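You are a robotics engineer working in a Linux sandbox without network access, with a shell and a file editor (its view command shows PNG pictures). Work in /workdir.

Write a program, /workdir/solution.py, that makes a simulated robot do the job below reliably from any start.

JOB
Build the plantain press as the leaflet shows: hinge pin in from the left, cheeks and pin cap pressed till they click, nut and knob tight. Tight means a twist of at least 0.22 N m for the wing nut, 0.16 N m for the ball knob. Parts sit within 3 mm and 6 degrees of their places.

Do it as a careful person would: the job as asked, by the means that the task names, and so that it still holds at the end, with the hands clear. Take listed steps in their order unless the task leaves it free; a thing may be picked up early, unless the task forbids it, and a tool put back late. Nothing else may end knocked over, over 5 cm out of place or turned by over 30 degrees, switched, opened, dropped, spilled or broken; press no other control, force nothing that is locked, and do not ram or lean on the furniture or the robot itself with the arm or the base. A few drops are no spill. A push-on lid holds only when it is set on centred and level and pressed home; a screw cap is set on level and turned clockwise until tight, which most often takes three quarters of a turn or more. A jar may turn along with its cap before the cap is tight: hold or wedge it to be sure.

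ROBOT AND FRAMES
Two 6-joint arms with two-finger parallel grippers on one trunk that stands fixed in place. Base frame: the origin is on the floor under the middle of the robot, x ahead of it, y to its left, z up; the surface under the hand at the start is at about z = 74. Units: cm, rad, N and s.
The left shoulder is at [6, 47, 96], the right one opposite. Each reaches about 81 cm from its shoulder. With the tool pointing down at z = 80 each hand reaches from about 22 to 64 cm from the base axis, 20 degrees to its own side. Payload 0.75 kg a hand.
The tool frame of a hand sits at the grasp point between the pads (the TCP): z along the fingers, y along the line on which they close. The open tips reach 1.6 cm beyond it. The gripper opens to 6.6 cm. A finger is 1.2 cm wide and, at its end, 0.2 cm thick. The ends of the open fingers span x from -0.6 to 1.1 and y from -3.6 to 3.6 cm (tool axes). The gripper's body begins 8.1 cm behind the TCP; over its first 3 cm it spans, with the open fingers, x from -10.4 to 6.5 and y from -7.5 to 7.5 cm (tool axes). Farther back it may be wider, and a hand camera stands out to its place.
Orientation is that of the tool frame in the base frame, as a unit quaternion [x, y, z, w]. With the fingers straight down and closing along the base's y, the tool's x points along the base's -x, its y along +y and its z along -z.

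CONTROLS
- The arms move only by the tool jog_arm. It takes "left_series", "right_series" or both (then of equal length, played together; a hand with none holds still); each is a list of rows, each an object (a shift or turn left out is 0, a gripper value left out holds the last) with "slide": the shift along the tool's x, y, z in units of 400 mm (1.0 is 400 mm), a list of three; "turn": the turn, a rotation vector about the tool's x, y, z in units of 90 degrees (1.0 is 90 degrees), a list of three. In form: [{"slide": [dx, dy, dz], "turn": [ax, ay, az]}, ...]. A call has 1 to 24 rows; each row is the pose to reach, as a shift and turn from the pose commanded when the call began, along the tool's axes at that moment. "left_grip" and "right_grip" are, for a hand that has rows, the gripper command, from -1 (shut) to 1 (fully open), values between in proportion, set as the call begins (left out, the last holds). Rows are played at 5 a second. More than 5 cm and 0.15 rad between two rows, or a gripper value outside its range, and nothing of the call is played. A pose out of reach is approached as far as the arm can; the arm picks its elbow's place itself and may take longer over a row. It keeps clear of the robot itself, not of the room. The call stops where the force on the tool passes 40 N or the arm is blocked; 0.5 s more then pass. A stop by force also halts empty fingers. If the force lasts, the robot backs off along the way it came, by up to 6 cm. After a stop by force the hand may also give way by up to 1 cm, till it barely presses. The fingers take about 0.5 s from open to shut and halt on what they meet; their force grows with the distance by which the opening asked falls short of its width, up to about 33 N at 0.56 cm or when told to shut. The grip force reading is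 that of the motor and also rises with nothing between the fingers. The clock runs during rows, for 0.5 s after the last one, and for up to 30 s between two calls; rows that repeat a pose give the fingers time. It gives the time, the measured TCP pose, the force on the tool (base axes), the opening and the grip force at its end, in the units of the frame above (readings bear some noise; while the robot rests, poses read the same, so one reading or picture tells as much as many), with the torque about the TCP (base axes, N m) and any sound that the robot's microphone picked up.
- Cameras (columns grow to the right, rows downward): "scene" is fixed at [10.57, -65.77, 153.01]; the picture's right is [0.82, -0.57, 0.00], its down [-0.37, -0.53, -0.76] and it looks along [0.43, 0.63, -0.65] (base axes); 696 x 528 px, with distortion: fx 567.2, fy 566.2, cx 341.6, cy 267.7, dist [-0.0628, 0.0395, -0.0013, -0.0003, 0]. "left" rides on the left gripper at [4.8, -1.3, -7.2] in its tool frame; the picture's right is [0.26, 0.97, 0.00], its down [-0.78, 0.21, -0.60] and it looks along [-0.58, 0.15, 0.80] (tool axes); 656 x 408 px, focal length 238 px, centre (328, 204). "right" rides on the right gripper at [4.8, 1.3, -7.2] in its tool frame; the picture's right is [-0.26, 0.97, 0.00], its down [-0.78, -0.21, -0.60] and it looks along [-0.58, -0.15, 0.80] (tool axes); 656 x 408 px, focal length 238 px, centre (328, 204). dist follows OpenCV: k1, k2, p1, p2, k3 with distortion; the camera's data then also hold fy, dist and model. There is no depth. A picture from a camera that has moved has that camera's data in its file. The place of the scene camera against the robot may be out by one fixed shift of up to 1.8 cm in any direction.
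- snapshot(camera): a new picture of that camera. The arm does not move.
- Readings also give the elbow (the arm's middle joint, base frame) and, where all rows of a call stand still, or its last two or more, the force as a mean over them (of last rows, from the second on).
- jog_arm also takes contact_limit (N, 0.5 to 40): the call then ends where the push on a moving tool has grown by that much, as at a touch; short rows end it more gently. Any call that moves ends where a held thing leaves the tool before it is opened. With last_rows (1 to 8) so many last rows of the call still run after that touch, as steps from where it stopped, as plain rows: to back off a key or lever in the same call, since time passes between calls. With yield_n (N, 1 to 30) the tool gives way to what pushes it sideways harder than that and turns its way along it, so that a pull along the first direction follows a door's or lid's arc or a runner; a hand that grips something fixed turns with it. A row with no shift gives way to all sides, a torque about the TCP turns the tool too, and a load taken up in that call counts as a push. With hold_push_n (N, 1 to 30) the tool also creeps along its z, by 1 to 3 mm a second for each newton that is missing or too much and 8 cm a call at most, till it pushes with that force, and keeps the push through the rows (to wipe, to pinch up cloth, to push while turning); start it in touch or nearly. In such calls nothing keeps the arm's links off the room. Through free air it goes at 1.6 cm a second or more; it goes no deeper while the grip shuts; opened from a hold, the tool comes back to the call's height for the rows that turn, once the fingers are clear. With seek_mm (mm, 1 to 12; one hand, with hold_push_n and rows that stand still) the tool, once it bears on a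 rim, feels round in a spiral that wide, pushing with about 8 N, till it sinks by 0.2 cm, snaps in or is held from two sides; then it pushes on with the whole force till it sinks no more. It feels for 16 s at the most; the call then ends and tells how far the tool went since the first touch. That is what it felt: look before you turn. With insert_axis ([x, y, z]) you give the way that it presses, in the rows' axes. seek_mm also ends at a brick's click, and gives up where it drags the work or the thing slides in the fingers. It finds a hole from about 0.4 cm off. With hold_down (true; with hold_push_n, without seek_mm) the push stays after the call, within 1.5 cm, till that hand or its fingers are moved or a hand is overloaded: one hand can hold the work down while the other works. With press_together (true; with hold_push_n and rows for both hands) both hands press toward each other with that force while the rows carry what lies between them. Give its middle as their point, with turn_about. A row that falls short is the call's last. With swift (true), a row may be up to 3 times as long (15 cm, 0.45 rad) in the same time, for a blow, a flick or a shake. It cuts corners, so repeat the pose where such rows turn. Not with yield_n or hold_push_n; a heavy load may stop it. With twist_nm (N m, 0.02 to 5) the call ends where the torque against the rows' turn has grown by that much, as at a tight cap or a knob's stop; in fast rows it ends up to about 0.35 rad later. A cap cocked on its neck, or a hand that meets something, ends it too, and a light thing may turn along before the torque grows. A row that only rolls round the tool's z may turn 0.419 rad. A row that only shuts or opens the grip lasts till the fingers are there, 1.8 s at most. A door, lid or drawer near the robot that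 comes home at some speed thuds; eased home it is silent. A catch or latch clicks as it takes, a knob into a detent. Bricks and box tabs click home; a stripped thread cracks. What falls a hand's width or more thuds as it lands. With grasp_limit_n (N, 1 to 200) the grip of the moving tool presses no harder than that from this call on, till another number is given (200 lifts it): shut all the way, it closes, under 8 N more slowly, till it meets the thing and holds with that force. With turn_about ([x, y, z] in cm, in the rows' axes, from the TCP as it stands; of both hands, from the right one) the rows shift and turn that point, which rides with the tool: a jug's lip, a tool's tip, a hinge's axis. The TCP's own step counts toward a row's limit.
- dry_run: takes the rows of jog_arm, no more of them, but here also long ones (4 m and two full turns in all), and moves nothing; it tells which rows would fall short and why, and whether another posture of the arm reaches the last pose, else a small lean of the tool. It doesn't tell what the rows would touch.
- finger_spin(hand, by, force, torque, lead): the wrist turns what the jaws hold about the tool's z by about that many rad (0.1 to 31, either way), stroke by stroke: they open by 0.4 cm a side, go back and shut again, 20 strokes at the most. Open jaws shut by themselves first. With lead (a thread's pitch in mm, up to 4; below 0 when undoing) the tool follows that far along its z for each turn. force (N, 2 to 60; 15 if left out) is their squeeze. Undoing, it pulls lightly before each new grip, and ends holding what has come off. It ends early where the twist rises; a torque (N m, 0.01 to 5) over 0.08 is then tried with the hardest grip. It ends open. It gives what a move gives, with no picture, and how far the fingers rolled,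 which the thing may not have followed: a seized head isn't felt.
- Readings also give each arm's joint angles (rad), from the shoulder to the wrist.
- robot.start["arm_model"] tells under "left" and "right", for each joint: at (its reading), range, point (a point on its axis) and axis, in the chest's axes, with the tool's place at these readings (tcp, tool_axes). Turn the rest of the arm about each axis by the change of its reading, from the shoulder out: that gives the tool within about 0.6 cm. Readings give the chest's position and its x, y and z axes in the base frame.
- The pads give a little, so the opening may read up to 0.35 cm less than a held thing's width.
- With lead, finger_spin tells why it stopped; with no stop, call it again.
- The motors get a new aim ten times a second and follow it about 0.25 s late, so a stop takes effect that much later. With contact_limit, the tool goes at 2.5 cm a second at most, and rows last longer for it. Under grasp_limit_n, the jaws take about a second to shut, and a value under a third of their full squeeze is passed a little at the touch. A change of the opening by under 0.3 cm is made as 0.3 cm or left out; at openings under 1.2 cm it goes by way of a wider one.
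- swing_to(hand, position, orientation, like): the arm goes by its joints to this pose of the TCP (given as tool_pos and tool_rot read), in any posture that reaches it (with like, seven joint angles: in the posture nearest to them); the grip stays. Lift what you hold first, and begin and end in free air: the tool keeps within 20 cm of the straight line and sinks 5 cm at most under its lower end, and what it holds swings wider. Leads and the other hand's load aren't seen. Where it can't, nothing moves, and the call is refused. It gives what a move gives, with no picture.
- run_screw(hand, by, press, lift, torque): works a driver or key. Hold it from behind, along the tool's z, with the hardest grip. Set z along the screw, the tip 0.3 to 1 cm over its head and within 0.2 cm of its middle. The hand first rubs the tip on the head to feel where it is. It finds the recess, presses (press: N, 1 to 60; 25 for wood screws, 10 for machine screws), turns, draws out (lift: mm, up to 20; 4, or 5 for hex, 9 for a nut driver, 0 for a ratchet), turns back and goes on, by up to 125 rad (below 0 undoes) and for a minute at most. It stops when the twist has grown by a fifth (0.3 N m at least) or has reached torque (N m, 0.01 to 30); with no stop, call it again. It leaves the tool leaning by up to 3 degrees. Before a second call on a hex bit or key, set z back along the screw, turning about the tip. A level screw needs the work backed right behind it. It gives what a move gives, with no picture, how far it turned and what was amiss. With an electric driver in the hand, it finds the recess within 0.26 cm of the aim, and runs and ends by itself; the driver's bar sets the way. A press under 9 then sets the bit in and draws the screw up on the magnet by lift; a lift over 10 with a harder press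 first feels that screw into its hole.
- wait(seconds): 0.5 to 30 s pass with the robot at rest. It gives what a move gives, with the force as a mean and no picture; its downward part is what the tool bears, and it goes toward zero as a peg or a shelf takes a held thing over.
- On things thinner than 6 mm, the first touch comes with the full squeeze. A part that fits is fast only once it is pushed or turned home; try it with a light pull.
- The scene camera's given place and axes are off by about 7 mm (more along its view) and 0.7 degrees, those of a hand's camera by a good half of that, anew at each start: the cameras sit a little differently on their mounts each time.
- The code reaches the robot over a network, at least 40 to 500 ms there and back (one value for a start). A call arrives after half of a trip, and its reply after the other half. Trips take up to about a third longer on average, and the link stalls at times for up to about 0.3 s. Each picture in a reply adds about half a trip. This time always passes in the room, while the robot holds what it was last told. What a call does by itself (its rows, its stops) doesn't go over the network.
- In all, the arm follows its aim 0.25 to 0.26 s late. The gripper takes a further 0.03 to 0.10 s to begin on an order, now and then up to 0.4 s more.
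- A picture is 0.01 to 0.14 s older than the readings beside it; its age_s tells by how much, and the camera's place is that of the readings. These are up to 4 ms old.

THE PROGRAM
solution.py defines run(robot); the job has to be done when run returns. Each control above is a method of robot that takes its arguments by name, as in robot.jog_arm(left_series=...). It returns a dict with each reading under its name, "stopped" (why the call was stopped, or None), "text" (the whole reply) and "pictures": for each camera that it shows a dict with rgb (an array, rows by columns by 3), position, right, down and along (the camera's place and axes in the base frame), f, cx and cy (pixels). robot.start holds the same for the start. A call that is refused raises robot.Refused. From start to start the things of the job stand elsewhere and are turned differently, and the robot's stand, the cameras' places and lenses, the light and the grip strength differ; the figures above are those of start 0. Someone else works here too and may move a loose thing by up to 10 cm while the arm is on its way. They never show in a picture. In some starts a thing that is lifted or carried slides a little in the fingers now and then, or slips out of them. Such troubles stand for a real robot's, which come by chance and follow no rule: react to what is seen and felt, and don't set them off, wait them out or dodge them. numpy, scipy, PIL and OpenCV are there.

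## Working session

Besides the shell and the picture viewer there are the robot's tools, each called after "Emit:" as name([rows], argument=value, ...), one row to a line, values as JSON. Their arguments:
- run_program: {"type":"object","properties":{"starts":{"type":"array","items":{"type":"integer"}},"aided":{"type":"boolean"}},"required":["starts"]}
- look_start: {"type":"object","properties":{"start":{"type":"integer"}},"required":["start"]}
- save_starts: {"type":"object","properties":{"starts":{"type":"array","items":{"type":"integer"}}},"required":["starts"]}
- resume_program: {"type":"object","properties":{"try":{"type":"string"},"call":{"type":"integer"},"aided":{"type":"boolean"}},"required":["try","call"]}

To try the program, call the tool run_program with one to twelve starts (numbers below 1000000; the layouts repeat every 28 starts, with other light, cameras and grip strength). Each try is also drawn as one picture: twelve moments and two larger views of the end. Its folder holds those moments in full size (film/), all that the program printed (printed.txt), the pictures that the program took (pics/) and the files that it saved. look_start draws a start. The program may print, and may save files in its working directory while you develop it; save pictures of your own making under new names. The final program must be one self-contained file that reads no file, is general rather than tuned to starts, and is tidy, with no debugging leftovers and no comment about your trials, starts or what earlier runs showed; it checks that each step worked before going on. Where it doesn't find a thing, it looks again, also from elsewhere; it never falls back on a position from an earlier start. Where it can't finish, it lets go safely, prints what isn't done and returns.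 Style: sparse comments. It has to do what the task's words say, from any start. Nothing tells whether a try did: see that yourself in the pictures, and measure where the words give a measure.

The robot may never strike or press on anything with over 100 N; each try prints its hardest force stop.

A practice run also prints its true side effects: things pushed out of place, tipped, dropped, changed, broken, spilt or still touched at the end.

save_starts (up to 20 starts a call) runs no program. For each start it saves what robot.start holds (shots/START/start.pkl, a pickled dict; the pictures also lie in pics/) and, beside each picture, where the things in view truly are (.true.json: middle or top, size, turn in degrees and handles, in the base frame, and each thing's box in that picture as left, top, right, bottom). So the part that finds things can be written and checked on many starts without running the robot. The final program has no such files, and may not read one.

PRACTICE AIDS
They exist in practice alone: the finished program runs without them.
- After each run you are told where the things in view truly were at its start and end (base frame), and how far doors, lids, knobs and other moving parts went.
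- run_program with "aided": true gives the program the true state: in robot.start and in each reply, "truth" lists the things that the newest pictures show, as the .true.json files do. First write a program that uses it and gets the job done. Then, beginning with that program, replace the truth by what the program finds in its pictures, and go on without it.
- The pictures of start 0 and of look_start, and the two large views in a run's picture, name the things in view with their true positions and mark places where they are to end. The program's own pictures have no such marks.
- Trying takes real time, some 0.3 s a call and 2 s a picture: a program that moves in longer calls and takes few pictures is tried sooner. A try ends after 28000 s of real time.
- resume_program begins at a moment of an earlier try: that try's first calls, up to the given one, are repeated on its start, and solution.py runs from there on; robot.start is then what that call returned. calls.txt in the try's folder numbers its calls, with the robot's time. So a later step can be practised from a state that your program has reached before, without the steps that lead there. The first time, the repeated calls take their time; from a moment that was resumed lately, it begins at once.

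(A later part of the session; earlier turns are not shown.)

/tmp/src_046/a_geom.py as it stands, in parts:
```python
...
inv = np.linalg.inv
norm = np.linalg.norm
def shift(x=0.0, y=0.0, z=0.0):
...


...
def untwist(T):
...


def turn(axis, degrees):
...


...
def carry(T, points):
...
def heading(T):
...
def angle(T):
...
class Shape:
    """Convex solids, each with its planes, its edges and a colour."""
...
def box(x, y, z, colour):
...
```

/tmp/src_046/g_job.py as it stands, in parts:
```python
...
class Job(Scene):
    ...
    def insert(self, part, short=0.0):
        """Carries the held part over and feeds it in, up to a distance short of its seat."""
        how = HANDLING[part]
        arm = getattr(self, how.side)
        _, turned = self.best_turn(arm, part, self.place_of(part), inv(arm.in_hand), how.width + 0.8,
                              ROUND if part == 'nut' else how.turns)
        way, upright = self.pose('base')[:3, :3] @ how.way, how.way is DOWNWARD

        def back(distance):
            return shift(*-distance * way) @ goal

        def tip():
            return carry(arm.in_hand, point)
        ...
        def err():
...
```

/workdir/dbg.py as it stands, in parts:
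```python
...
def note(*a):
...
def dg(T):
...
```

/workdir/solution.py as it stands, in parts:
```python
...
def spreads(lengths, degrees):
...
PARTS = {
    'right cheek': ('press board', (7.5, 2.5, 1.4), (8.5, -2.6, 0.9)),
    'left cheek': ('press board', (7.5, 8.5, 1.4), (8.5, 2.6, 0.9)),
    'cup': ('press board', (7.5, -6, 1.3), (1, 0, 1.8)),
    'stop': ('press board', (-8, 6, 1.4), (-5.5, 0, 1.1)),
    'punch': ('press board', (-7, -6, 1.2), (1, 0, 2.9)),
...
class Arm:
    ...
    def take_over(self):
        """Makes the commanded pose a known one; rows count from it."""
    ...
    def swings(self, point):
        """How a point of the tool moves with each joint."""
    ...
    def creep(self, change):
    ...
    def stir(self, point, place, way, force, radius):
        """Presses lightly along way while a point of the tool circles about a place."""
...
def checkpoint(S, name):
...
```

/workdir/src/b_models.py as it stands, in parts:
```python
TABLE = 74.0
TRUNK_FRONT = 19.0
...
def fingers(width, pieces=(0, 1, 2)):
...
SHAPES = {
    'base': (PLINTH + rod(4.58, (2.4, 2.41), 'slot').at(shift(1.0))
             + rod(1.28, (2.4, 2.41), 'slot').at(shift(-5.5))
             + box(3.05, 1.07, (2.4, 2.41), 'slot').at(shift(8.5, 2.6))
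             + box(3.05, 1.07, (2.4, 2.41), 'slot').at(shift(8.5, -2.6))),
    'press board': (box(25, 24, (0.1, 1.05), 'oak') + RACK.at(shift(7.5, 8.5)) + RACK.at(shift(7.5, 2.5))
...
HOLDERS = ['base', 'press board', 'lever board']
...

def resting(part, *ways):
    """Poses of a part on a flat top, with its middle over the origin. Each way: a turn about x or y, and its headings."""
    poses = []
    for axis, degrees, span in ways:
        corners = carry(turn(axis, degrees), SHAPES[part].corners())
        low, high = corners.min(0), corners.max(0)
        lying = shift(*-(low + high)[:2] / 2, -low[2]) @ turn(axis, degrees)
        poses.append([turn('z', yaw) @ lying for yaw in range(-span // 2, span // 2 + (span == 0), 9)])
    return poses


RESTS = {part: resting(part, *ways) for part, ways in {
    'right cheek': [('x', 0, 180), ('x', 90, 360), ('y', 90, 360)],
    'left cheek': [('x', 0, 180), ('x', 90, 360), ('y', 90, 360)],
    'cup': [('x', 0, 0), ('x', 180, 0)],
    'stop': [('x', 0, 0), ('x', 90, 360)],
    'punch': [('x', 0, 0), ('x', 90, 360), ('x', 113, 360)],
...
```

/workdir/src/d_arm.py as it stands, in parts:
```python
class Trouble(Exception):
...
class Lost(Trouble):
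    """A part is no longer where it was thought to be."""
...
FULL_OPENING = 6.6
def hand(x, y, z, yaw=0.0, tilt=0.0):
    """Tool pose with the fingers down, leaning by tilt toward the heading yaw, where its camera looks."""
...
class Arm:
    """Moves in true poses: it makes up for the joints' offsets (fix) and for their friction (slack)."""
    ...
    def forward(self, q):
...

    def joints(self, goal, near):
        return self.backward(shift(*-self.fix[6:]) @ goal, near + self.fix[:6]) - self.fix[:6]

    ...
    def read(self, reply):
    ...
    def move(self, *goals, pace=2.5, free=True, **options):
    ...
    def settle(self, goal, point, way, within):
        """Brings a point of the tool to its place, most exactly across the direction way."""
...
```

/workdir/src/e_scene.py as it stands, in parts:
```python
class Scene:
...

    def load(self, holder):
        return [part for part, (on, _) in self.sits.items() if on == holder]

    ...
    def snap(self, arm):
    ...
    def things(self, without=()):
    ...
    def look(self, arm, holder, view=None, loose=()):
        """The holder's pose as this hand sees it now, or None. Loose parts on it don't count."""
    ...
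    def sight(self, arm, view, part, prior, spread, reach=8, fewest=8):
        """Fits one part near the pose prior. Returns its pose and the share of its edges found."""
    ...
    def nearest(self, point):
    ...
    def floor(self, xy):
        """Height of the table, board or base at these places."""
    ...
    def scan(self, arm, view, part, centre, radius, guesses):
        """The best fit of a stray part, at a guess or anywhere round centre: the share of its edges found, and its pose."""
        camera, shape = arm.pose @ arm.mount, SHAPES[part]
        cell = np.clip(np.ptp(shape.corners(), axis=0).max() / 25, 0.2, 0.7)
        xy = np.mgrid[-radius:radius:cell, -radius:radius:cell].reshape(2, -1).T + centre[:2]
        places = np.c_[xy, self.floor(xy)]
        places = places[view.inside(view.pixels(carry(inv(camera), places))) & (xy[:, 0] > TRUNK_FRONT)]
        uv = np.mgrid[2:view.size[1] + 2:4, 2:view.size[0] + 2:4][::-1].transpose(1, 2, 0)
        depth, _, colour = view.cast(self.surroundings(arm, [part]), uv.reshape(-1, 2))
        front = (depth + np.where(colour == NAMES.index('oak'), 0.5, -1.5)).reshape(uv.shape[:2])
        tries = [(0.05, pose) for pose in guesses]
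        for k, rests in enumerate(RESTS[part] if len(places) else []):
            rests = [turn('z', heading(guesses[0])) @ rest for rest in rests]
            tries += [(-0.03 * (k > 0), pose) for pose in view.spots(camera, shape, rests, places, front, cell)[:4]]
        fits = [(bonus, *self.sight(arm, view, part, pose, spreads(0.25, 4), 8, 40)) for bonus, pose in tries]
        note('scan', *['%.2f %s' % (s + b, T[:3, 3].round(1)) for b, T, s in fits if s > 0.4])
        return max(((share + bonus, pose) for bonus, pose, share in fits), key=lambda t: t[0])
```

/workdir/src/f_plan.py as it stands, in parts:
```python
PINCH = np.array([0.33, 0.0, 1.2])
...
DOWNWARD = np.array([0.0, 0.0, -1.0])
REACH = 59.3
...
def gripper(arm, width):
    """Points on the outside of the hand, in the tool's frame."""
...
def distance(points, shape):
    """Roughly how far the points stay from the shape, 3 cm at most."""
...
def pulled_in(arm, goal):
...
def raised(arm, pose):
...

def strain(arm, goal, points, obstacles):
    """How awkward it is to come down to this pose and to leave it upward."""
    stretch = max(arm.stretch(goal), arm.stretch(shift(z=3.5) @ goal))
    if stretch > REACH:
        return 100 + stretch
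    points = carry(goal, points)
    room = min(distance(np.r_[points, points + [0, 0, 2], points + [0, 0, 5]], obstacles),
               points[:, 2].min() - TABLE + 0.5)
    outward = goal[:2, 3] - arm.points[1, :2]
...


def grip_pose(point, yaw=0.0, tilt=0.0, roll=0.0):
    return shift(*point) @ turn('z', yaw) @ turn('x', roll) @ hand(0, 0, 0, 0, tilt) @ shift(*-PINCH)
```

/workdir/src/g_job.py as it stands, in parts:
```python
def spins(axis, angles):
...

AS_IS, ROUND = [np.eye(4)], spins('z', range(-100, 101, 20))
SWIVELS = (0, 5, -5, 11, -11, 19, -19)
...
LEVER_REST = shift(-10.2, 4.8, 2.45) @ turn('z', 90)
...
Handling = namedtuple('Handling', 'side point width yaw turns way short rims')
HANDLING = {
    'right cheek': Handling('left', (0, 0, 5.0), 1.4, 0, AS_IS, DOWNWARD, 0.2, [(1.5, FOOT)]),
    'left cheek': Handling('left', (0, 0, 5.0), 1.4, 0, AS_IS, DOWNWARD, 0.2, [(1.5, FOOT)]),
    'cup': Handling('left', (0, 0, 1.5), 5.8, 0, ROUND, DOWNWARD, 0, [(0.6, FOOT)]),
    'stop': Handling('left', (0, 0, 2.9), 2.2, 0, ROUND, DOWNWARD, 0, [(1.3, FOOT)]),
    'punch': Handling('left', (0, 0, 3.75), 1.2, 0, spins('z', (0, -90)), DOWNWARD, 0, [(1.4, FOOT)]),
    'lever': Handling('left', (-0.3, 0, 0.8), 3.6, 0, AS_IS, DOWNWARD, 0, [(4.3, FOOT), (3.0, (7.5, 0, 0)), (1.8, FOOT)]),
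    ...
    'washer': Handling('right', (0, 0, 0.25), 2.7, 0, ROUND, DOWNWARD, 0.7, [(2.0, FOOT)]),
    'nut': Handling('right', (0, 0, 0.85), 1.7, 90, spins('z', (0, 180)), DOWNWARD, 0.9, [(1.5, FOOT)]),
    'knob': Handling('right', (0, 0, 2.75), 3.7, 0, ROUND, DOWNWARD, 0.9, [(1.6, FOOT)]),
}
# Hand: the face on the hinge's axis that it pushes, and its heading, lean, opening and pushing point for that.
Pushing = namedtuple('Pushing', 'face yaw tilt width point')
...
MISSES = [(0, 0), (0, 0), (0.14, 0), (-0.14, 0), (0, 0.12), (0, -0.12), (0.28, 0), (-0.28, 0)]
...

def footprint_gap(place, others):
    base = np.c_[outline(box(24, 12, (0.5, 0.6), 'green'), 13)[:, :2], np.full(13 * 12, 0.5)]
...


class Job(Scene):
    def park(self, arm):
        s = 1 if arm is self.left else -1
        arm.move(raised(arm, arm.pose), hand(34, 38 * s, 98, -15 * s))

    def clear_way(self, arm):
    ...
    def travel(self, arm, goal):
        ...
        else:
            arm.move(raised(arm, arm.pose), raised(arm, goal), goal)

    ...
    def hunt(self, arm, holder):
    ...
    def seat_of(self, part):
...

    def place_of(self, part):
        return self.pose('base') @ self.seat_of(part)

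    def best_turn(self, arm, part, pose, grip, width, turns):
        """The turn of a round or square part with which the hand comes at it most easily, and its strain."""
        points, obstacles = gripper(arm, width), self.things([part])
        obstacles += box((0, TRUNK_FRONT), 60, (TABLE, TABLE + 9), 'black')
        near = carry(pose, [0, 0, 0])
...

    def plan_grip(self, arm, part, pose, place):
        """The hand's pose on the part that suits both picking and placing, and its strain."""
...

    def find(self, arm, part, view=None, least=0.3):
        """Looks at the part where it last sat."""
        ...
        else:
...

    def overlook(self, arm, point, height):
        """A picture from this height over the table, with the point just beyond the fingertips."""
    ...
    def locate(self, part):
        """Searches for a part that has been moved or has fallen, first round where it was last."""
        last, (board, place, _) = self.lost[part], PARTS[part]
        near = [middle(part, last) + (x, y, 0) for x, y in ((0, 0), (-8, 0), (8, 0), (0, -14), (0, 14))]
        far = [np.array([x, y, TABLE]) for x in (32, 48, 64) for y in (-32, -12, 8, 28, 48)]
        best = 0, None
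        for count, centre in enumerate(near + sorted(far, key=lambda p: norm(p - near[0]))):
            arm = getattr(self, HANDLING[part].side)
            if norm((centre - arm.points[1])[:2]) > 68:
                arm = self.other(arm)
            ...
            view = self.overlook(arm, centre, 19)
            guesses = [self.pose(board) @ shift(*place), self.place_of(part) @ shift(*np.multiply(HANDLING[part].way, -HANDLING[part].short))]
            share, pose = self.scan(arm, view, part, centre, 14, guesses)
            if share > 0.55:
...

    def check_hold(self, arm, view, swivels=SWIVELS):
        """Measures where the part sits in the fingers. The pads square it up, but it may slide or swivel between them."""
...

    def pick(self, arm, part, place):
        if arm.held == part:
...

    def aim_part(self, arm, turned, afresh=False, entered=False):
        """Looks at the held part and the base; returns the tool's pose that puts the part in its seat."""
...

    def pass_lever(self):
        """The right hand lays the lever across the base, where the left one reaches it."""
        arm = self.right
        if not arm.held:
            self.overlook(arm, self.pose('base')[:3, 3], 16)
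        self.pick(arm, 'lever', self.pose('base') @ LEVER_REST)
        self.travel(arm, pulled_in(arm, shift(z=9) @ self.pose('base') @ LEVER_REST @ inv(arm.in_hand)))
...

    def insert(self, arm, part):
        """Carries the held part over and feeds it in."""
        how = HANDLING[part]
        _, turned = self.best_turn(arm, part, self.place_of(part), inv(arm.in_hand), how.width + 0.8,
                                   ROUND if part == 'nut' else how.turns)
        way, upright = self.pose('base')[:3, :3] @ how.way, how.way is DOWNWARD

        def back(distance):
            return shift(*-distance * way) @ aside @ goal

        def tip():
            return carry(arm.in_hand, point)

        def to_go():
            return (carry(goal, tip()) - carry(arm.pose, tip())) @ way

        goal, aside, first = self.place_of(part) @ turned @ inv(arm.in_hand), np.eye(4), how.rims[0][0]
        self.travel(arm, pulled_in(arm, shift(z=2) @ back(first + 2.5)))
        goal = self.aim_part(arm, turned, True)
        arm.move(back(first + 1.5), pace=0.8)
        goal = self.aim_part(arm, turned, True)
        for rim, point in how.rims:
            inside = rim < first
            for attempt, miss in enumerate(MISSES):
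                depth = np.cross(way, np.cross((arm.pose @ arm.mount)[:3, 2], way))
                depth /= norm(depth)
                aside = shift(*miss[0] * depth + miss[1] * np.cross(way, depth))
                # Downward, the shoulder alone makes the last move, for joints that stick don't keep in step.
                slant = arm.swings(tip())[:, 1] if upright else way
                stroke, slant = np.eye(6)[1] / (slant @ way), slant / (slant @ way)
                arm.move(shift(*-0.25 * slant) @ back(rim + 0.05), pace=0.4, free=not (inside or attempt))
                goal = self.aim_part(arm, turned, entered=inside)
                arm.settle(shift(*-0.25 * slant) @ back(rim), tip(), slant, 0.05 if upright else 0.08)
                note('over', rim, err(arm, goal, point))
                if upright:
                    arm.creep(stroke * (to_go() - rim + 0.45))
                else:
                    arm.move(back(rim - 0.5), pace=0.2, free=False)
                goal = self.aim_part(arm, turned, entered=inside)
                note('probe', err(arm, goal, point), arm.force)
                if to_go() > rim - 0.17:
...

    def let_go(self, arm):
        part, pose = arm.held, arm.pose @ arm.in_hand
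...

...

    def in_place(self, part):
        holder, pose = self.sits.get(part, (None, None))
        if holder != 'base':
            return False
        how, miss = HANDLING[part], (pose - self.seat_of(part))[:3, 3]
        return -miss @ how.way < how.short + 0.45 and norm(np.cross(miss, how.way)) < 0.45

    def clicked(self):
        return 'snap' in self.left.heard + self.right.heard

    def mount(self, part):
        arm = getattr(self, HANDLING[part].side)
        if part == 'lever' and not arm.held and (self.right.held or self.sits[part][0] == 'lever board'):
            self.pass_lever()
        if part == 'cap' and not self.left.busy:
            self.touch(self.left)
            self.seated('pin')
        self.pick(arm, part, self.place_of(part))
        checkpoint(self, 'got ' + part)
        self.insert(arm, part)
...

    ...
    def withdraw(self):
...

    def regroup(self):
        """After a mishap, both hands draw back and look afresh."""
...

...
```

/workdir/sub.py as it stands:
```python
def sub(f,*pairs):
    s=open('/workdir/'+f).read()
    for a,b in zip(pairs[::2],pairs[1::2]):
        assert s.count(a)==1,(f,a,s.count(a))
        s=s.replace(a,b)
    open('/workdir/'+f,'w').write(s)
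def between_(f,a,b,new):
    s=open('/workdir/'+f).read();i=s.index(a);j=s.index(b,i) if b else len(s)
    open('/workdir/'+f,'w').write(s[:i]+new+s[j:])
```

View /workdir/v/a.png

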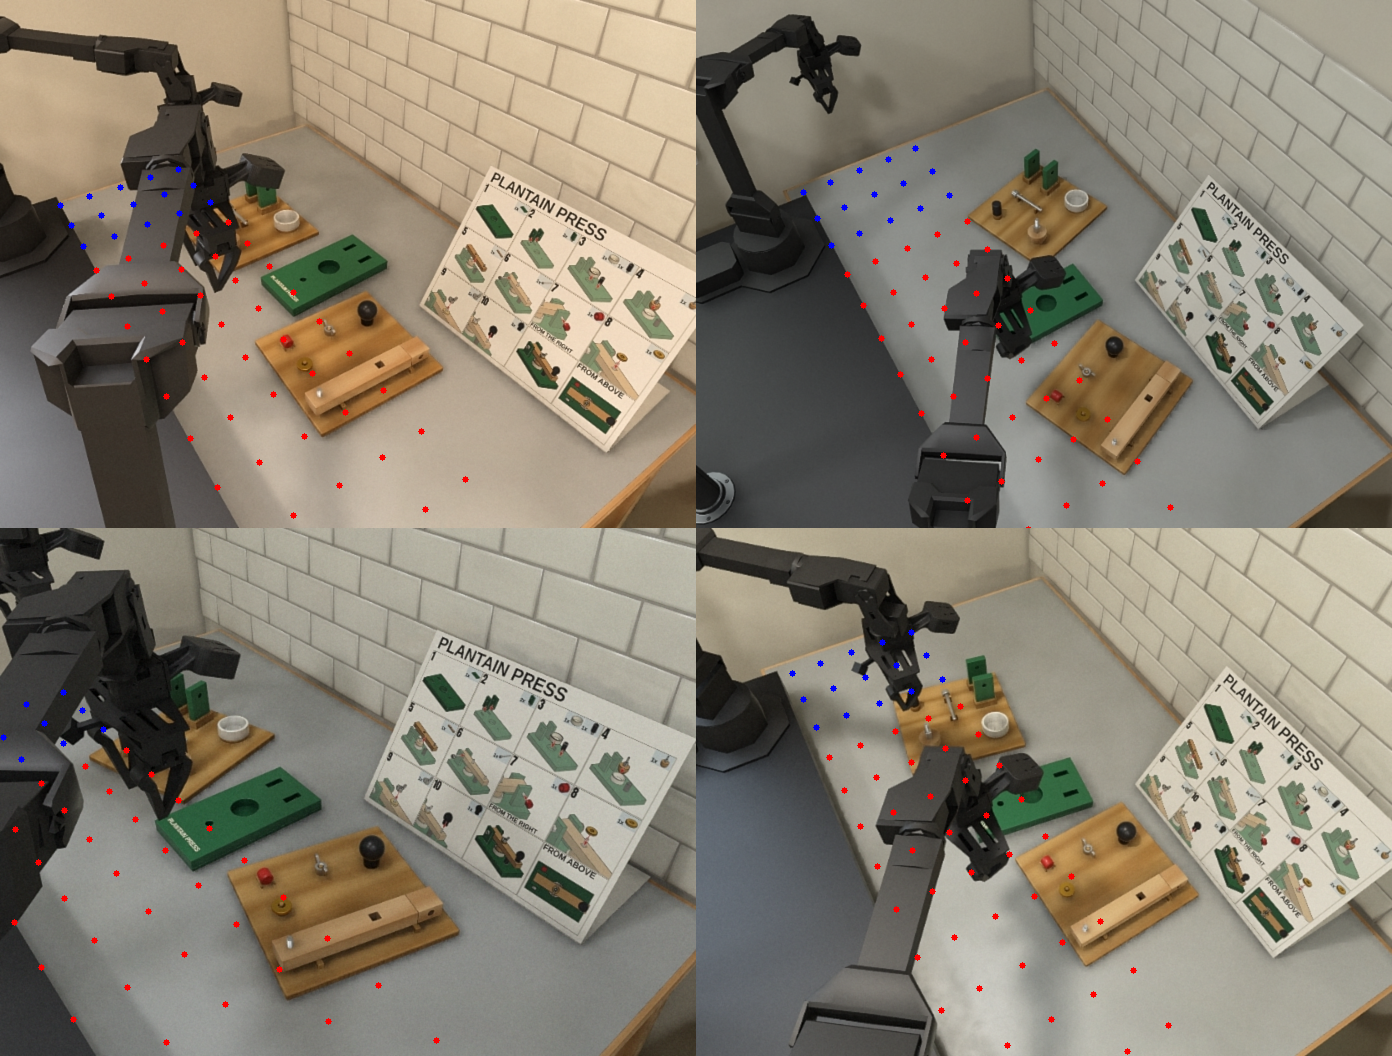

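```bash
cd /workdir; cat > e1.py <<'E'
from sub import *
# models
between_('src/b_models.py', "\n\n\ndef resting(", "RESTS = {", '''

def laid_down(part, pose):
    """The part turned as in pose, resting on a top at z = 0, with its middle over the origin."""
    corners = carry(pose, SHAPES[part].corners())
    low, high = corners.min(0), corners.max(0)
    return shift(*-(low + high)[:2] / 2, -low[2]) @ pose


def resting(part, *ways):
    """Poses of a part on a flat top. Each way is a turn about x or y and the span of the headings that look different."""
    return [[turn('z', yaw) @ laid_down(part, turn(axis, degrees)) for yaw in range(-span // 2, span // 2 + (span == 0), 9)]
            for axis, degrees, span in ways]


''')
# arm
sub('src/d_arm.py', '''    def joints(self, goal, near):''', '''    def posture(self, goal):
        """Rough joints for a pose, with the elbow up and the wrist not flipped."""
        x, y, z = carry(goal, [0, 0, -20]) - self.points[1]
        bearing, rise, fold = np.arctan2(y, x), np.arctan2(z, np.hypot(x, y)), np.arccos(min(norm([x, y, z]) / 60.6, 1))
        forearm = Rotation.from_euler('ZY', [bearing, np.pi / 2 - rise + fold])
        roll, pitch, spin = (forearm.inv() * Rotation.from_matrix(goal[:3, :3])).as_euler('ZYZ')
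        sense = self.axes[0, 2]
        return np.array([sense * bearing, 1.375 - rise - fold, 0.196 + 2 * fold, sense * roll, pitch, sense * spin])

    def joints(self, goal, near):''')
# plan
between_('src/f_plan.py', 'def strain(', 'def grip_pose(', '''def waypoints(arm, start, end):
    """Poses on the straight way from start to end, turned the way round that the wrist's joints allow."""
    first, last, poses = arm.posture(start), arm.posture(end), []
    count = int(abs(last - first)[3:].max() / 0.9) + 1
    for s in np.arange(1, count) / count:
        pose = arm.forward(first + s * (last - first))[0]
        pose[:3, 3] = (start + s * (end - start))[:3, 3]
        poses.append(pulled_in(arm, pose))
    return [start, *poses, end]


def askew(arm, point, direction):
    """How far a direction at this point is off the line from the shoulder, as a cost."""
    return (np.degrees(np.angle(complex(*direction[:2]) / complex(*(point - arm.points[1])[:2]))) / 70) ** 2


def strain(arm, goal, points, obstacles):
    """How awkward it is to come down to this pose and to leave it upward."""
    stretch = max(arm.stretch(goal), arm.stretch(shift(z=3.5) @ goal))
    if stretch > REACH:
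        return 100 + stretch
    points = carry(goal, points)
    room = min(distance(np.r_[points, points + [0, 0, 2], points + [0, 0, 5]], obstacles),
               points[:, 2].min() - TABLE + 0.5)
    q = np.array([arm.posture(goal), arm.posture(shift(z=12) @ goal)])
    margin = min((q - arm.limits[:, 0]).min(), (arm.limits[:, 1] - q).min(), (np.pi - abs(q[1] - q[0]).max()) / 6)
    return (0.25 * max(stretch - 55, 0) ** 2 + 6 * max(1.2 - room, 0) ** 2 + 30 * max(0.2 - room, 0)
            + askew(arm, goal[:3, 3], -goal[:3, 0]) + 300 * max(0.2 - margin, 0) + 40 * max(0.3 - q[0, 4], 0))


''')
sub('src/g_job.py',
"AS_IS, ROUND = [np.eye(4)], spins('z', range(-100, 101, 20))",
"AS_IS, TWOFOLD, SQUARE, ROUND = (spins('z', range(0, 360, step)) for step in (360, 180, 90, 20))",
"'right cheek': Handling('left', (0, 0, 5.0), 1.4, 0, AS_IS,", "'right cheek': Handling('left', (0, 0, 5.0), 1.4, 0, TWOFOLD,",
"'left cheek': Handling('left', (0, 0, 5.0), 1.4, 0, AS_IS,", "'left cheek': Handling('left', (0, 0, 5.0), 1.4, 0, TWOFOLD,",
"1.2, 0, spins('z', (0, -90)),", "1.2, 0, SQUARE,",
"1.7, 90, spins('z', (0, 180)),", "1.7, 90, TWOFOLD,",
"# Hand: the face on the hinge", """# Where a part that has fallen over is pinched, if not at its usual point.
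WAISTS = {'punch': (0, 0, 2.25), 'nut': (0, 0, 1.65), 'knob': (0, 0, 3.15)}
# Hand: the face on the hinge""",
"""        arm.move(raised(arm, arm.pose), hand(34, 38 * s, 98, -15 * s))""", """        self.travel(arm, hand(34, 38 * s, 98, -15 * s))""",
"arm.move(raised(arm, arm.pose), raised(arm, goal), goal)", "arm.move(*waypoints(arm, raised(arm, arm.pose), raised(arm, goal)), goal)",
"box((0, TRUNK_FRONT), 60, (TABLE, TABLE + 9), 'black')", "box((0, TRUNK_FRONT), 150, (TABLE, TABLE + 9), 'black')",
)
between_('src/g_job.py', '    def plan_grip(', '    def find(self', '''    def above_floor(self, pose, grip):
        """The grip, raised as far as the fingertips need to stay off what the part lies on."""
        tips = carry(pose @ grip, fingers(1, (0,)).corners())
        lift = self.floor(carry(pose @ grip, [PINCH])[:, :2])[0] + 0.05 - tips[:, 2].min()
        return inv(pose) @ shift(z=max(lift, 0)) @ pose @ grip

    def plan_grip(self, arm, part, place):
        """The hand's pose on the part that suits both picking and placing, and the strain of picking it so."""
        how, pose, options = HANDLING[part], self.whereabouts(part), []
        for tilt in range(0 if how.way is DOWNWARD else 16, 45, 4):
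            grip = self.above_floor(pose, grip_pose(how.point, how.yaw, tilt))
            first, T = self.best_turn(arm, part, pose, grip, min(how.width + 1.6, FULL_OPENING), how.turns)
            second, _ = self.best_turn(arm, part, place, grip, how.width + 0.8, ROUND if part == 'nut' else how.turns)
            options.append((first + second + (tilt / 30) ** 2, T @ grip, first, tilt, second))
        best = min(options, key=lambda t: t[0])
        note('grip', part, *best[2:])
        return best[1:3]

    def free_spot(self, arm):
        """A place on the bare table that is handy for this arm."""
        def cost(point):
            gap = min(norm(np.maximum(abs(carry(inv(self.pose(h)), point)) - SHAPES[h].corners().max(0), 0)[:2]) for h in HOLDERS)
            return max(9 - gap, 0) ** 2 + (0.3 * (norm((point - arm.points[1])[:2]) - 38)) ** 2 + 0.1 * abs(point[1])

        return min((np.array([x, y, TABLE]) for x in range(28, 53, 2) for y in range(-44, 61, 2)), key=cost)

    def plan_rest(self, arm, part, grip, width, tilt=None):
        """How to put a part down at the free spot, as upright as the hand can turn it: the strain and the pose.
        Given the tilt at which it was taken, it may also be laid down as it lay, with a better heading."""
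        spot, how, options = self.free_spot(arm), HANDLING[part], []
        upright, points = np.degrees(np.arctan2(-grip[2, 0], -grip[2, 2])), gripper(arm, min(width + 1.6, FULL_OPENING))
        obstacles = self.obstacles(part, spot)
        for lean in {np.clip(upright, -most, most) for most in range(36, 73, 6)} | {upright if tilt is None else tilt}:
            for yaw in range(0, 360, 20):
                rest = shift(*spot) @ laid_down(part, hand(0, 0, 0, yaw, lean) @ inv(grip))
                cost = 14 if lean == tilt != upright else 0.5 * abs(upright - lean)
                if fallen(rest) or how.way is not DOWNWARD:
                    cost += 2 * askew(arm, spot, rest[:3, :3] @ ((0, 0, 1) if fallen(rest) else how.way))
                options.append((cost + strain(arm, rest @ grip, points, obstacles), rest))
        return min(options, key=lambda t: t[0])

    def plan_turning(self, arm, part, at_once):
        """For a part that lies awkwardly: the grip, its width and the tilt with which it is best put right."""
        pose, options = self.whereabouts(part), []
        point = carry(pose, (WAISTS.get(part) if fallen(pose) else None) or HANDLING[part].point)
        lying = abs(pose[2, 2]) < 0.7
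        toward = np.degrees(np.angle(complex(*pose[:2, 2 if lying else 0])))
        for yaw in toward + np.arange(0, 360, 180 if lying else 90):
            width = np.ptp(carry(turn('z', -yaw) @ pose, SHAPES[part].corners())[:, 1])
            for tilt in range(-42, 43, 7) if width < 6.1 else ():
                grip = self.above_floor(pose, inv(pose) @ grip_pose(point, yaw, tilt) @ shift(z=0.3))
                options.append((self.best_turn(arm, part, pose, grip, min(width + 1.6, FULL_OPENING), AS_IS)[0], grip, width, tilt))
        best = np.inf, None
        for first, grip, width, tilt in sorted(options, key=lambda t: t[0]):
            if first < min(best[0], 60):
                plan = grip, width, None if at_once else tilt
                best = min(best, (first + self.plan_rest(arm, part, *plan)[0], plan), key=lambda t: t[0])
        if best[1] is None:
            raise Trouble(f'the {part} lies out of reach')
        note('turning', part, best[0], dg(pose @ best[1][0]), *best[1][1:])
        return best[1]

''')
between_('src/g_job.py', '    def best_turn(', '    def above_floor(', '''    def obstacles(self, part, near):
        solids = self.things([part]) + box((0, TRUNK_FRONT), 150, (TABLE, TABLE + 9), 'black')
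        return Shape(s for s in solids.solids if (s[0] @ np.r_[near, 1]).max() < 18)

    def best_turn(self, arm, part, pose, grip, width, turns):
        """The strain and the turn of a round or square part with which the hand comes at it most easily."""
        points, obstacles = gripper(arm, width), self.obstacles(part, pose[:3, 3])
        return min(((strain(arm, pose @ T @ grip, points, obstacles), T) for T in turns), key=lambda t: t[0])

''')
between_('src/g_job.py', '    def pick(self', '    def aim_part(', '''    def take(self, arm, part, grip, width):
        """Grips a part and lifts it; a pin or cap that is part of the way in is drawn out first."""
        how, pose, opening = HANDLING[part], self.whereabouts(part), min(width + 1.6, FULL_OPENING)
        top = carry(pose, SHAPES[part].corners())[:, 2].max() - carry(pose @ grip, PINCH)[2] + 1.0
        self.left.heard = self.right.heard = ''
        self.clear_way(arm)
        arm.grip(opening, 1)
        self.travel(arm, pulled_in(arm, shift(z=top + 4) @ pose @ grip))
        arm.move(pulled_in(arm, shift(z=top + 0.4) @ self.find(arm, part) @ grip), pace=1.2)
        pose = self.find(arm, part)
        arm.move(pulled_in(arm, shift(z=top) @ pose @ grip), pose @ grip, pace=0.8)
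        arm.settle(pose @ grip, PINCH, DOWNWARD, 0.09)
        note('at grip', dg(inv(pose @ grip) @ arm.pose))
        arm.grip(0, 5)
        note('width', arm.width)
        if abs(arm.width - width + 0.1) > 0.45:
            arm.grip(opening)
            raise Lost(f'the fingers have missed the {part}', part, pose)
        to_go, aside = self.off_seat(part)
        arm.held, arm.in_hand, arm.gripped = part, inv(arm.pose) @ pose, inv(grip)
        del self.sits[part]
        if how.way is not DOWNWARD and aside < 1 and 0 < to_go < how.rims[0][0]:
            arm.move(shift(*self.pose('base')[:3, :3] @ how.way * (to_go - how.rims[0][0] - 1)) @ arm.pose, pace=0.5, free=False)
        arm.move(shift(z=1.0) @ arm.pose, shift(z=2.5) @ arm.pose, pulled_in(arm, shift(z=6) @ arm.pose), pace=0.7, free=False)
        self.check_hold(arm, self.snap(arm))

    def put_down(self, arm, tilt=None):
        """Sets the held part on the table. It may roll or tip there, so it counts as lost."""
        part = arm.held
        cost, rest = self.plan_rest(arm, part, inv(arm.in_hand), arm.width, tilt)
        note('rest', part, cost, dg(rest), dg(rest @ inv(arm.in_hand)))
        self.clear_way(arm)
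        self.travel(arm, pulled_in(arm, shift(z=4) @ rest @ inv(arm.in_hand)))
        view = self.snap(arm)
        self.check_hold(arm, view)
        self.look(arm, self.nearest(rest[:3, 3]), view)
        goal = rest @ inv(arm.in_hand)
        arm.move(shift(z=1) @ goal, pace=0.8)
        arm.settle(shift(z=0.6) @ goal, PINCH, DOWNWARD, 0.3)
        arm.move(shift(z=-0.3) @ goal, pace=0.25, free=False)
        note('put', dg(inv(rest) @ arm.pose @ arm.in_hand), arm.force)
        arm.held, self.lost[part] = None, rest
        arm.grip(min(arm.width + 2.5, FULL_OPENING))
        arm.move(pulled_in(arm, shift(z=7) @ arm.pose), pace=1.0)

    def pick(self, arm, part, place):
        """Takes a part the way it has to be held; if it lies awkwardly, it is put right first."""
        for attempt in range(5):
            if arm.held:
                return
            if not fallen(self.whereabouts(part)):
                grip, cost = self.plan_grip(arm, part, place)
                if cost < 25 + 15 * attempt:
                    return self.take(arm, part, grip, HANDLING[part].width)
            grip, width, tilt = self.plan_turning(arm, part, attempt > 0)
            self.take(arm, part, grip, width)
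            self.put_down(arm, tilt)
            self.locate(part)
        raise Trouble(f'the {part} does not lie so that it can be taken')

''')
sub('src/g_job.py', '''def footprint_gap(''', '''def fallen(pose):
    return pose[2, 2] < 0.75


def footprint_gap(''',
'''    def place_of(self, part):''', '''    def off_seat(self, part):
        """How far the part still has to go, and how far it is off that line."""
        miss = (self.seat_of(part) - inv(self.pose('base')) @ self.whereabouts(part))[:3, 3]
        return miss @ HANDLING[part].way, norm(np.cross(miss, HANDLING[part].way))

    def place_of(self, part):''')
between_('src/g_job.py', '    def in_place(', '    def clicked(', '''    def in_place(self, part):
        if part not in self.sits or fallen(self.sits[part][1]):
            return False
        to_go, aside = self.off_seat(part)
        return abs(to_go) < HANDLING[part].short + 0.45 and aside < 0.45

''')
sub('src/e_scene.py', '''    def load(self, holder):''', '''    def whereabouts(self, part):
        holder, seat = self.sits[part]
        return self.pose(holder) @ seat

    def load(self, holder):''')
E
python3 e1.py && grep -n "seat_of\b" src/g_job.py | head -5; grep -n "self.sits\[host\]" src/g_job.py
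```

```text
147:    def seat_of(self, part):
155:        miss = (self.seat_of(part) - inv(self.pose('base')) @ self.whereabouts(part))[:3, 3]
159:        return self.pose('base') @ self.seat_of(part)
382:        return self.see(arm, 'base', view) @ self.seat_of(arm.held) @ turned @ inv(arm.in_hand)
458:            self.sits[part] = 'base', self.seat_of(part)
150:            return shift(*carry(self.sits[host][1], point))
```

```bash
cd /workdir; cat > e2.py <<'E'
from sub import *
between_('src/g_job.py', '    def pick(self', '    def aim_part(', '''    def pick(self, arm, part, place):
        """Takes a part the way it has to be held; if it lies awkwardly, it is put right first."""
        for attempt in range(5):
            if not fallen(self.whereabouts(part)):
                grip, cost = self.plan_grip(arm, part, place)
                if cost < 25 + 15 * attempt:
                    return self.take(arm, part, grip, HANDLING[part].width)
            grip, width, tilt = self.plan_turning(arm, part, attempt > 0)
            self.take(arm, part, grip, width)
            self.put_down(arm, tilt)
            self.locate(part)
        raise Trouble(f'the {part} does not lie so that it can be taken')

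''')
between_('src/g_job.py', '    def pass_lever(', '    def insert(', '''    def lay_lever(self, arm):
        """Lays the lever across the base, where both hands reach it."""
        self.travel(arm, pulled_in(arm, shift(z=9) @ self.pose('base') @ LEVER_REST @ inv(arm.in_hand)))
        for height in (4.5, 1.0, -0.1):
            view = self.snap(arm)
            self.check_hold(arm, view)
            self.look(arm, 'base', view)
            arm.move(shift(z=height) @ self.pose('base') @ LEVER_REST @ inv(arm.in_hand), pace=0.7, free=height > 0)
        self.let_go(arm)

''')
between_('src/g_job.py', '    def insert(', '    def let_go(', '''    def insert(self, arm, part):
        """Carries the held part over and feeds it in. If that fails, it is drawn back the way it came."""
        how = HANDLING[part]
        _, turned = self.best_turn(arm, part, self.place_of(part), inv(arm.in_hand), how.width + 0.8,
                                   ROUND if part == 'nut' else how.turns)
        way = self.pose('base')[:3, :3] @ how.way
        outside = shift(*-(how.rims[0][0] + 1.5) * way)
        self.travel(arm, pulled_in(arm, shift(*2 * -DOWNWARD - way) @ outside @ self.place_of(part) @ turned @ inv(arm.in_hand)))
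        arm.move(outside @ self.aim_part(arm, turned, afresh=True), pace=0.8)
        start = arm.pose
        try:
            goal = self.aim_part(arm, turned, afresh=True)
            for k, (rim, point) in enumerate(how.rims):
                goal = self.pass_rim(arm, goal, turned, rim, point, k > 0)
            arm.move(shift(*(0.1 - how.short) * way) @ goal, pace=0.3, free=False)
            goal = self.aim_part(arm, turned, entered=True)
            note('down', err(arm, goal, point), arm.force)
        except Trouble:
            arm.move(shift(*((start - arm.pose)[:3, 3] @ way) * way) @ arm.pose, pace=0.5, free=False)
            raise

    def pass_rim(self, arm, goal, turned, rim, point, inside):
        """Gets a point of the held part past the mouth of a hole, rim short of the seat. Returns the goal as last seen."""
        def short(distance):
            return shift(*aside - distance * way) @ goal

        def tip():
            return carry(arm.in_hand, point)

        def to_go():
            return (carry(goal, tip()) - carry(arm.pose, tip())) @ way

        how = HANDLING[arm.held]
        way, upright = self.pose('base')[:3, :3] @ how.way, how.way is DOWNWARD
        for attempt, miss in enumerate(MISSES):
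            depth = np.cross(way, np.cross((arm.pose @ arm.mount)[:3, 2], way))
            aside = (miss[0] * depth + miss[1] * np.cross(way, depth)) / norm(depth)
            # Downward, the shoulder alone makes the last move, for joints that stick don't keep in step.
            slant = arm.swings(tip())[:, 1] if upright else way
            stroke, slant = np.eye(6)[1] / (slant @ way), slant / (slant @ way)
            arm.move(shift(*-0.25 * slant) @ short(rim + 0.05), pace=0.4, free=not (inside or attempt))
            goal = self.aim_part(arm, turned, entered=inside)
            arm.settle(shift(*-0.25 * slant) @ short(rim), tip(), slant, 0.05 if upright else 0.08)
            note('over', rim, err(arm, goal, point))
            if upright:
                arm.creep(stroke * (to_go() - rim + 0.45))
            else:
                arm.move(short(rim - 0.5), pace=0.2, free=False)
            goal = self.aim_part(arm, turned, entered=inside)
            note('probe', err(arm, goal, point), arm.force)
            if to_go() > rim - 0.17:
                arm.stir(tip(), carry(short(0), tip()), way, 2 + inside, 0.3)
                goal = self.aim_part(arm, turned, entered=inside)
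                note('stir', err(arm, goal, point), arm.force)
            if to_go() < rim - 0.17:
                return shift(*aside) @ goal
            arm.move(shift(*-0.5 * way) @ arm.pose, pace=0.4, free=False)
            goal = self.aim_part(arm, turned, entered=inside)
        raise Trouble(f'the {arm.held} does not go in')

''')
sub('src/g_job.py', '''        if part == 'lever' and not arm.held and (self.right.held or self.sits[part][0] == 'lever board'):
            self.pass_lever()
''', '''        if part == 'lever' and part in self.load('lever board'):
            self.overlook(self.right, self.pose('base')[:3, 3], 16)
            self.pick(self.right, part, self.pose('base') @ LEVER_REST)
        if self.right.held == 'lever':
            self.lay_lever(self.right)
''', '''        self.pick(arm, part, self.place_of(part))
''', '''        if not arm.held:
            self.pick(arm, part, self.place_of(part))
''',
'''            guesses = [self.pose(board) @ shift(*place), self.place_of(part) @ shift(*np.multiply(HANDLING[part].way, -HANDLING[part].short))]
            share''', '''            share''',
'''        best = 0, None
        for count, centre''', '''        guesses, best = [self.pose(board) @ shift(*place), self.place_of(part) @ shift(*np.multiply(how.way, -how.short)), last], (0, None)
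        for count, centre''',
'''        last, (board, place, _) = self.lost[part], PARTS[part]''', '''        how, last, (board, place, _) = HANDLING[part], self.lost[part], PARTS[part]''',
'''            arm = getattr(self, HANDLING[part].side)
            if norm((centre''', '''            arm = getattr(self, how.side)
            if norm((centre''')
between_('src/g_job.py', '    def regroup(', None, '''    def empty_hands(self):
        for arm in (self.left, self.right):
            if arm.held == 'lever':
                self.lay_lever(arm)
            elif arm.held:
                self.put_down(arm)
        self.withdraw()

    def regroup(self, regrip):
        """After a mishap, both hands draw back and look afresh."""
        for arm in (self.left, self.right):
            arm.take_over()
        self.withdraw()
        if regrip:
            self.empty_hands()
        if 'base' in self.found and not self.lost and not self.left.held:
            self.left.grip(FULL_OPENING, 1)
            self.hunt(self.left, 'base')

    def persist(self, step, part=None):
        for attempt in range(6):
            try:
                if attempt:
                    self.regroup(attempt % 2 == 0)
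                step(*[part] if part else [])
                return True
            except (Trouble, ValueError, self.robot.Refused) as trouble:
                print(f'Trouble: {trouble}')
                if isinstance(trouble, Lost) and trouble.part not in self.home:
                    self.sits.pop(trouble.part, None)
                    self.lost[trouble.part] = trouble.pose
                note('TROUBLE' if isinstance(trouble, Trouble) else traceback.format_exc(), trouble)
                checkpoint(self, f'trouble {part} {attempt}')
        return False

    def steps(self):
        return ([('finding the things', self.survey, None), ('drawing the base near', self.draw_base_near, None)]
                + [(part, self.fit, part) for part in PARTS]
                + [('straightening the lever', self.straighten_lever, None), ('clearing the hands', self.withdraw, None)])


def run(robot):
    job = Job(robot)
    steps = job.steps()
    while steps and job.persist(*steps[0][1:]):
        steps.pop(0)
    if steps:
        job.persist(job.empty_hands)
        print('Not done:', ', '.join(name for name, _, _ in steps))
    else:
        print('The press is built.')
''')
sub('src/e_scene.py', '''            tries += [(-0.03 * (k > 0), pose) for pose''', '''            tries += [(-0.03 * (k > 0) - 0.1 * (pose[2, 2] < -0.9), pose) for pose''',
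'''        return max(((share + bonus, pose) for bonus, pose, share in fits), key=lambda t: t[0])
''', '''        bonus, pose, share = max(fits, key=lambda t: t[0] + t[2])
        if part == 'punch':
            fits = [self.sight(arm, view, part, pose @ turn('z', yaw), spreads(0.1, (1, 1, 8)), 8, 40) for yaw in (0, 22, -22, 45)]
            note('scan', 'square', [round(s, 2) for _, s in fits])
            pose, share = max(fits, key=lambda t: t[1])
        return share + bonus, pose
''')
E
python3 e2.py && ./build.sh && wc -l solution.py && python3 -m pyflakes solution.py 2>&1 | head
```

```text
1586 solution.py
python3.13: No module named pyflakes
```

```bash
cd /workdir; python3 - <<'E'
from sub import *
sub('src/g_job.py', "pulled_in(arm, shift(*2 * -DOWNWARD - way) @ outside @ self.place_of(part) @ turned @ inv(arm.in_hand)))",
 "pulled_in(arm, shift(z=2) @ shift(*-way) @ outside @ self.place_of(part) @ turned @ inv(arm.in_hand)))",
"""            goal = self.aim_part(arm, turned, entered=True)
            note('down', err(arm, goal, point), arm.force)""", """            self.aim_part(arm, turned, entered=True)
            note('down', err(arm, self.place_of(part) @ turned @ inv(arm.in_hand), point), arm.force)""")
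E
cat > t10.py <<'E'
exec(open('/workdir/dev.py').read())
import time
def note(*a): print('     ',*[round(float(x),1) if isinstance(x,(float,np.floating)) else x for x in a])
def dg(T):
    v = untwist(T); return np.r_[v[:3], np.degrees(v[3:])].round(1)
def load_ck(run,ck):
    _,d,arms=pickle.load(open(glob.glob(f'/workdir/runs/{run}*/ck_{ck}.pkl')[0],'rb'))
    S=Job.__new__(Job);S.__dict__.update(d);S.left,S.right=Arm.__new__(Arm),Arm.__new__(Arm)
    for a,d in zip((S.left,S.right),arms): a.__dict__.update(d)
    S.left.fix,S.right.fix=S.state[:9],S.state[9:18];return S
if __name__=='__main__':
  S=load_ck('056_start33','drawing_the_base_near');rng=np.random.default_rng(0)
  print(S.state[18:].reshape(3,3),S.free_spot(S.left),S.free_spot(S.right))
  for a in (S.left,S.right):
    for i in range(3):
        q=np.array([.5,.3,1.4,0,1.2,0])+rng.uniform(-1,1,6)*[.5,.4,.5,2.5,.8,2.8];print((a.posture(a.forward(q)[0])-q).round(3))
  for part in PARTS:
    if part=='lever': continue
    a=getattr(S,HANDLING[part].side);old=S.sits[part]
    for rests in RESTS[part]:
        xy=np.array([rng.uniform(45,60),rng.uniform(10,25) if a is S.left else rng.uniform(-10,10)])
        P=shift(*xy,S.floor(xy[None])[0])@rests[rng.integers(len(rests))]
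        S.sits[part]='base',inv(S.pose('base'))@P;t=time.time()
        print(part,dg(P),'fallen',fallen(P))
        if not fallen(P) and S.plan_grip(a,part,S.pose('base')@shift(*PARTS[part][2]))[1]<25: continue
        try:
            g,w,tilt=S.plan_turning(a,part,False);c,rest=S.plan_rest(a,part,g,w,tilt);T=rest@g
            print('      -> cost %.1f residual %.0f lean %.0f'%(c,np.degrees(np.arccos(min(rest[2,2],1))),np.degrees(np.arccos(-T[2,2]))*np.sign(-T[2,0])),'q',a.posture(P@g),a.posture(T),'%.1fs'%(time.time()-t))
        except Trouble as e: print(e)
    S.sits[part]=old
E
python3 t10.py
```

```text
[[ 36.93   6.18  -4.11]
 [ 60.08  36.94  18.03]
 [ 52.65 -14.56   7.55]] [34. 22. 74.] [ 28. -16.  74.]
[ 0. -0.  0. -0. -0. -0.]
[-0.   -0.01  0.    0.   -0.    0.01]
[ 0.   -0.01  0.   -0.   -0.   -0.01]
[ 0.   -0.01  0.   -0.   -0.   -0.  ]
[-0.   -0.01  0.   -0.   -0.01  0.01]
[-0.   -0.01  0.   -0.    0.    0.  ]
right cheek [ 52.3  23.3  75.2   0.    0.  -81. ] fallen False
      grip right cheek 0.6 16 0.5
right cheek [ 48.5  15.   74.7  26.9 112.2 112.2] fallen True
      turning right cheek 5.0 [  51.1   20.1   75.5   80.9 -132.1   20.2] 4.3 -28
      -> cost 0.7 residual 0 lean 62 q [0.36 0.92 1.22 0.54 1.13 1.19] [ 0.22  0.59  2.2   1.42  1.1  -2.74] 4.1s
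right cheek [45.8 18.9 76.2  0.  90.   0. ] fallen True
      turning right cheek 6.8 [  51.3   18.9   77.     0.  -173.     0. ] 1.4 -7
      -> cost 6.2 residual 11 lean 72 q [0.53 0.94 1.03 0.06 1.27 0.51] [ 0.18  0.69  2.17  1.48  1.27 -2.85] 4.3s
left cheek [ 50.9  23.4  74.    0.    0.  -36. ] fallen False
      grip left cheek 0.0 4 0.3
left cheek [  49.    15.4   74.7    9.6 -122.6 -122.6] fallen True
      turning left cheek 9.7 [ 48.1  21.1  75.4 116.4 -99.5  36.7] 4.3 -35
      -> cost 0.3 residual 0 lean 55 q [0.35 0.69 1.76 1.02 0.63 1.25] [ 0.32  0.44  2.42  1.86  0.85 -2.81] 4.0s
left cheek [  61.1   23.6   76.2  112.2   26.9 -112.2] fallen True
      turning left cheek 5.5 [ 56.3  21.2  77.1 -32.4 134.8  12.4] 1.4 42
      -> cost 0.3 residual 0 lean -48 q [ 0.69  0.86  1.39 -0.98  0.83  1.83] [0.52 0.85 1.37 0.38 1.68 0.41] 1.8s
cup [48.6 23.1 74.   0.   0.   0. ] fallen False
      grip cup 0.2 0 2.3
cup [ 45.9  15.   76.6 180.    0.    0. ] fallen True
      turning cup 15.1 [ 45.9  14.7  76.  127.3 127.3  -0. ] 5.8 0
      -> cost 14.3 residual 180 lean 0 q [ 0.68  0.81  1.32  0.    1.01 -0.89] [ 0.73  0.48  1.99 -0.    0.68  0.03] 4.8s
stop [47.3 16.8 74.   0.   0.   0. ] fallen False
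      grip stop 0.0 0 0.0
stop [54.6 13.5 75.1 69.3 69.3 69.3] fallen True
      turning stop 16.4 [ 57.2  13.5  76.    0.  145.   -0. ] 2.2 35
      -> cost 15.2 residual 90 lean 35 q [ 0.7   0.91  1.27 -0.71  0.6   1.23] [ 0.6   0.4   2.41  2.3   0.34 -2.7 ] 2.5s
punch [51.1 13.  74.   0.   0.   0. ] fallen False
      grip punch 0.3 8 0.4
punch [  47.5   15.3   76.2   18.6 -117.6 -117.6] fallen True
      turning punch 0.4 [ 46.7  17.7  77.1  83.9 115.5 -32.2] 4.4 42
      -> cost 0.1 residual 0 lean -48 q [ 0.42  0.63  1.88  1.43  0.52 -2.09] [0.62 0.98 1.22 0.2  1.76 0.22] 2.3s
punch [ 47.3  17.9  77.2  50.8 122.7  81.2] fallen True
      turning punch 10.9 [  49.3   19.9   76.9   56.1 -135.5   17.7] 4.4 -35
      -> cost 9.7 residual 18 lean 60 q [0.35 0.99 1.07 0.56 1.4  0.95] [ 0.23  0.64  2.18  1.45  1.06 -2.78] 6.1s
pin [  62.1   14.    74.9    2.3   -3.8 -117. ] fallen False
      grip pin 170.1 16 0.5
      turning pin 9.6 [ 62.6  13.7  75.8  34.  141.6 -10.7] 1.8 35
      -> cost 7.1 residual 0 lean 31 q [ 0.54  0.99  1.11 -0.1   0.44  0.15] [ 0.87  0.63  1.84 -0.47  1.09  2.57] 0.6s
cap [45.7  2.6 77.4  0.   0.  90. ] fallen False
      grip cap 160.6 16 0.3
      turning cap 10.7 [  46.6    1.8   78.1 -107.3 -107.3  -33.8] 1.8 -35
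      -> cost 2.5 residual 0 lean -35 q [0.74 0.97 1.05 0.64 0.78 1.93] [ 1.06  0.84  1.42 -0.19  1.46 -0.26] 1.4s
cap [51.6  9.1 75.8 90.   0.   0. ] fallen True
the cap lies out of reach
cap [ 52.5  -1.5  74.  -90.    0.    0. ] fallen True
      turning cap 65.5 [  52.5   -1.6   75.8 -107.3  107.3   33.8] 2.0 35
      -> cost 17.5 residual 90 lean 35 q [ 0.63  1.13  0.82  0.63  0.91 -1.26] [ 0.69  0.47  2.25  1.42  0.53 -2.36] 1.0s
washer [54.3  9.9 74.   0.   0.   0. ] fallen False
      grip washer 160.7 44 0.1
the washer lies out of reach
nut [59.2 -0.8 74.   0.   0.  72. ] fallen False
      grip nut 164.8 40 0.0
the nut lies out of reach
nut [ 55.5   0.6  74.9  28.2  86.8 -28.2] fallen True
the nut lies out of reach
nut [ 56.8  -1.7  76.  180.    0.    0. ] fallen True
the nut lies out of reach
knob [56.   4.2 73.9  0.   0.   0. ] fallen False
      grip knob 28.2 44 0.1
the knob lies out of reach
knob [  60.7   -9.4   76.4   36.7  -88.5 -109.3] fallen True
the knob lies out of reach
```

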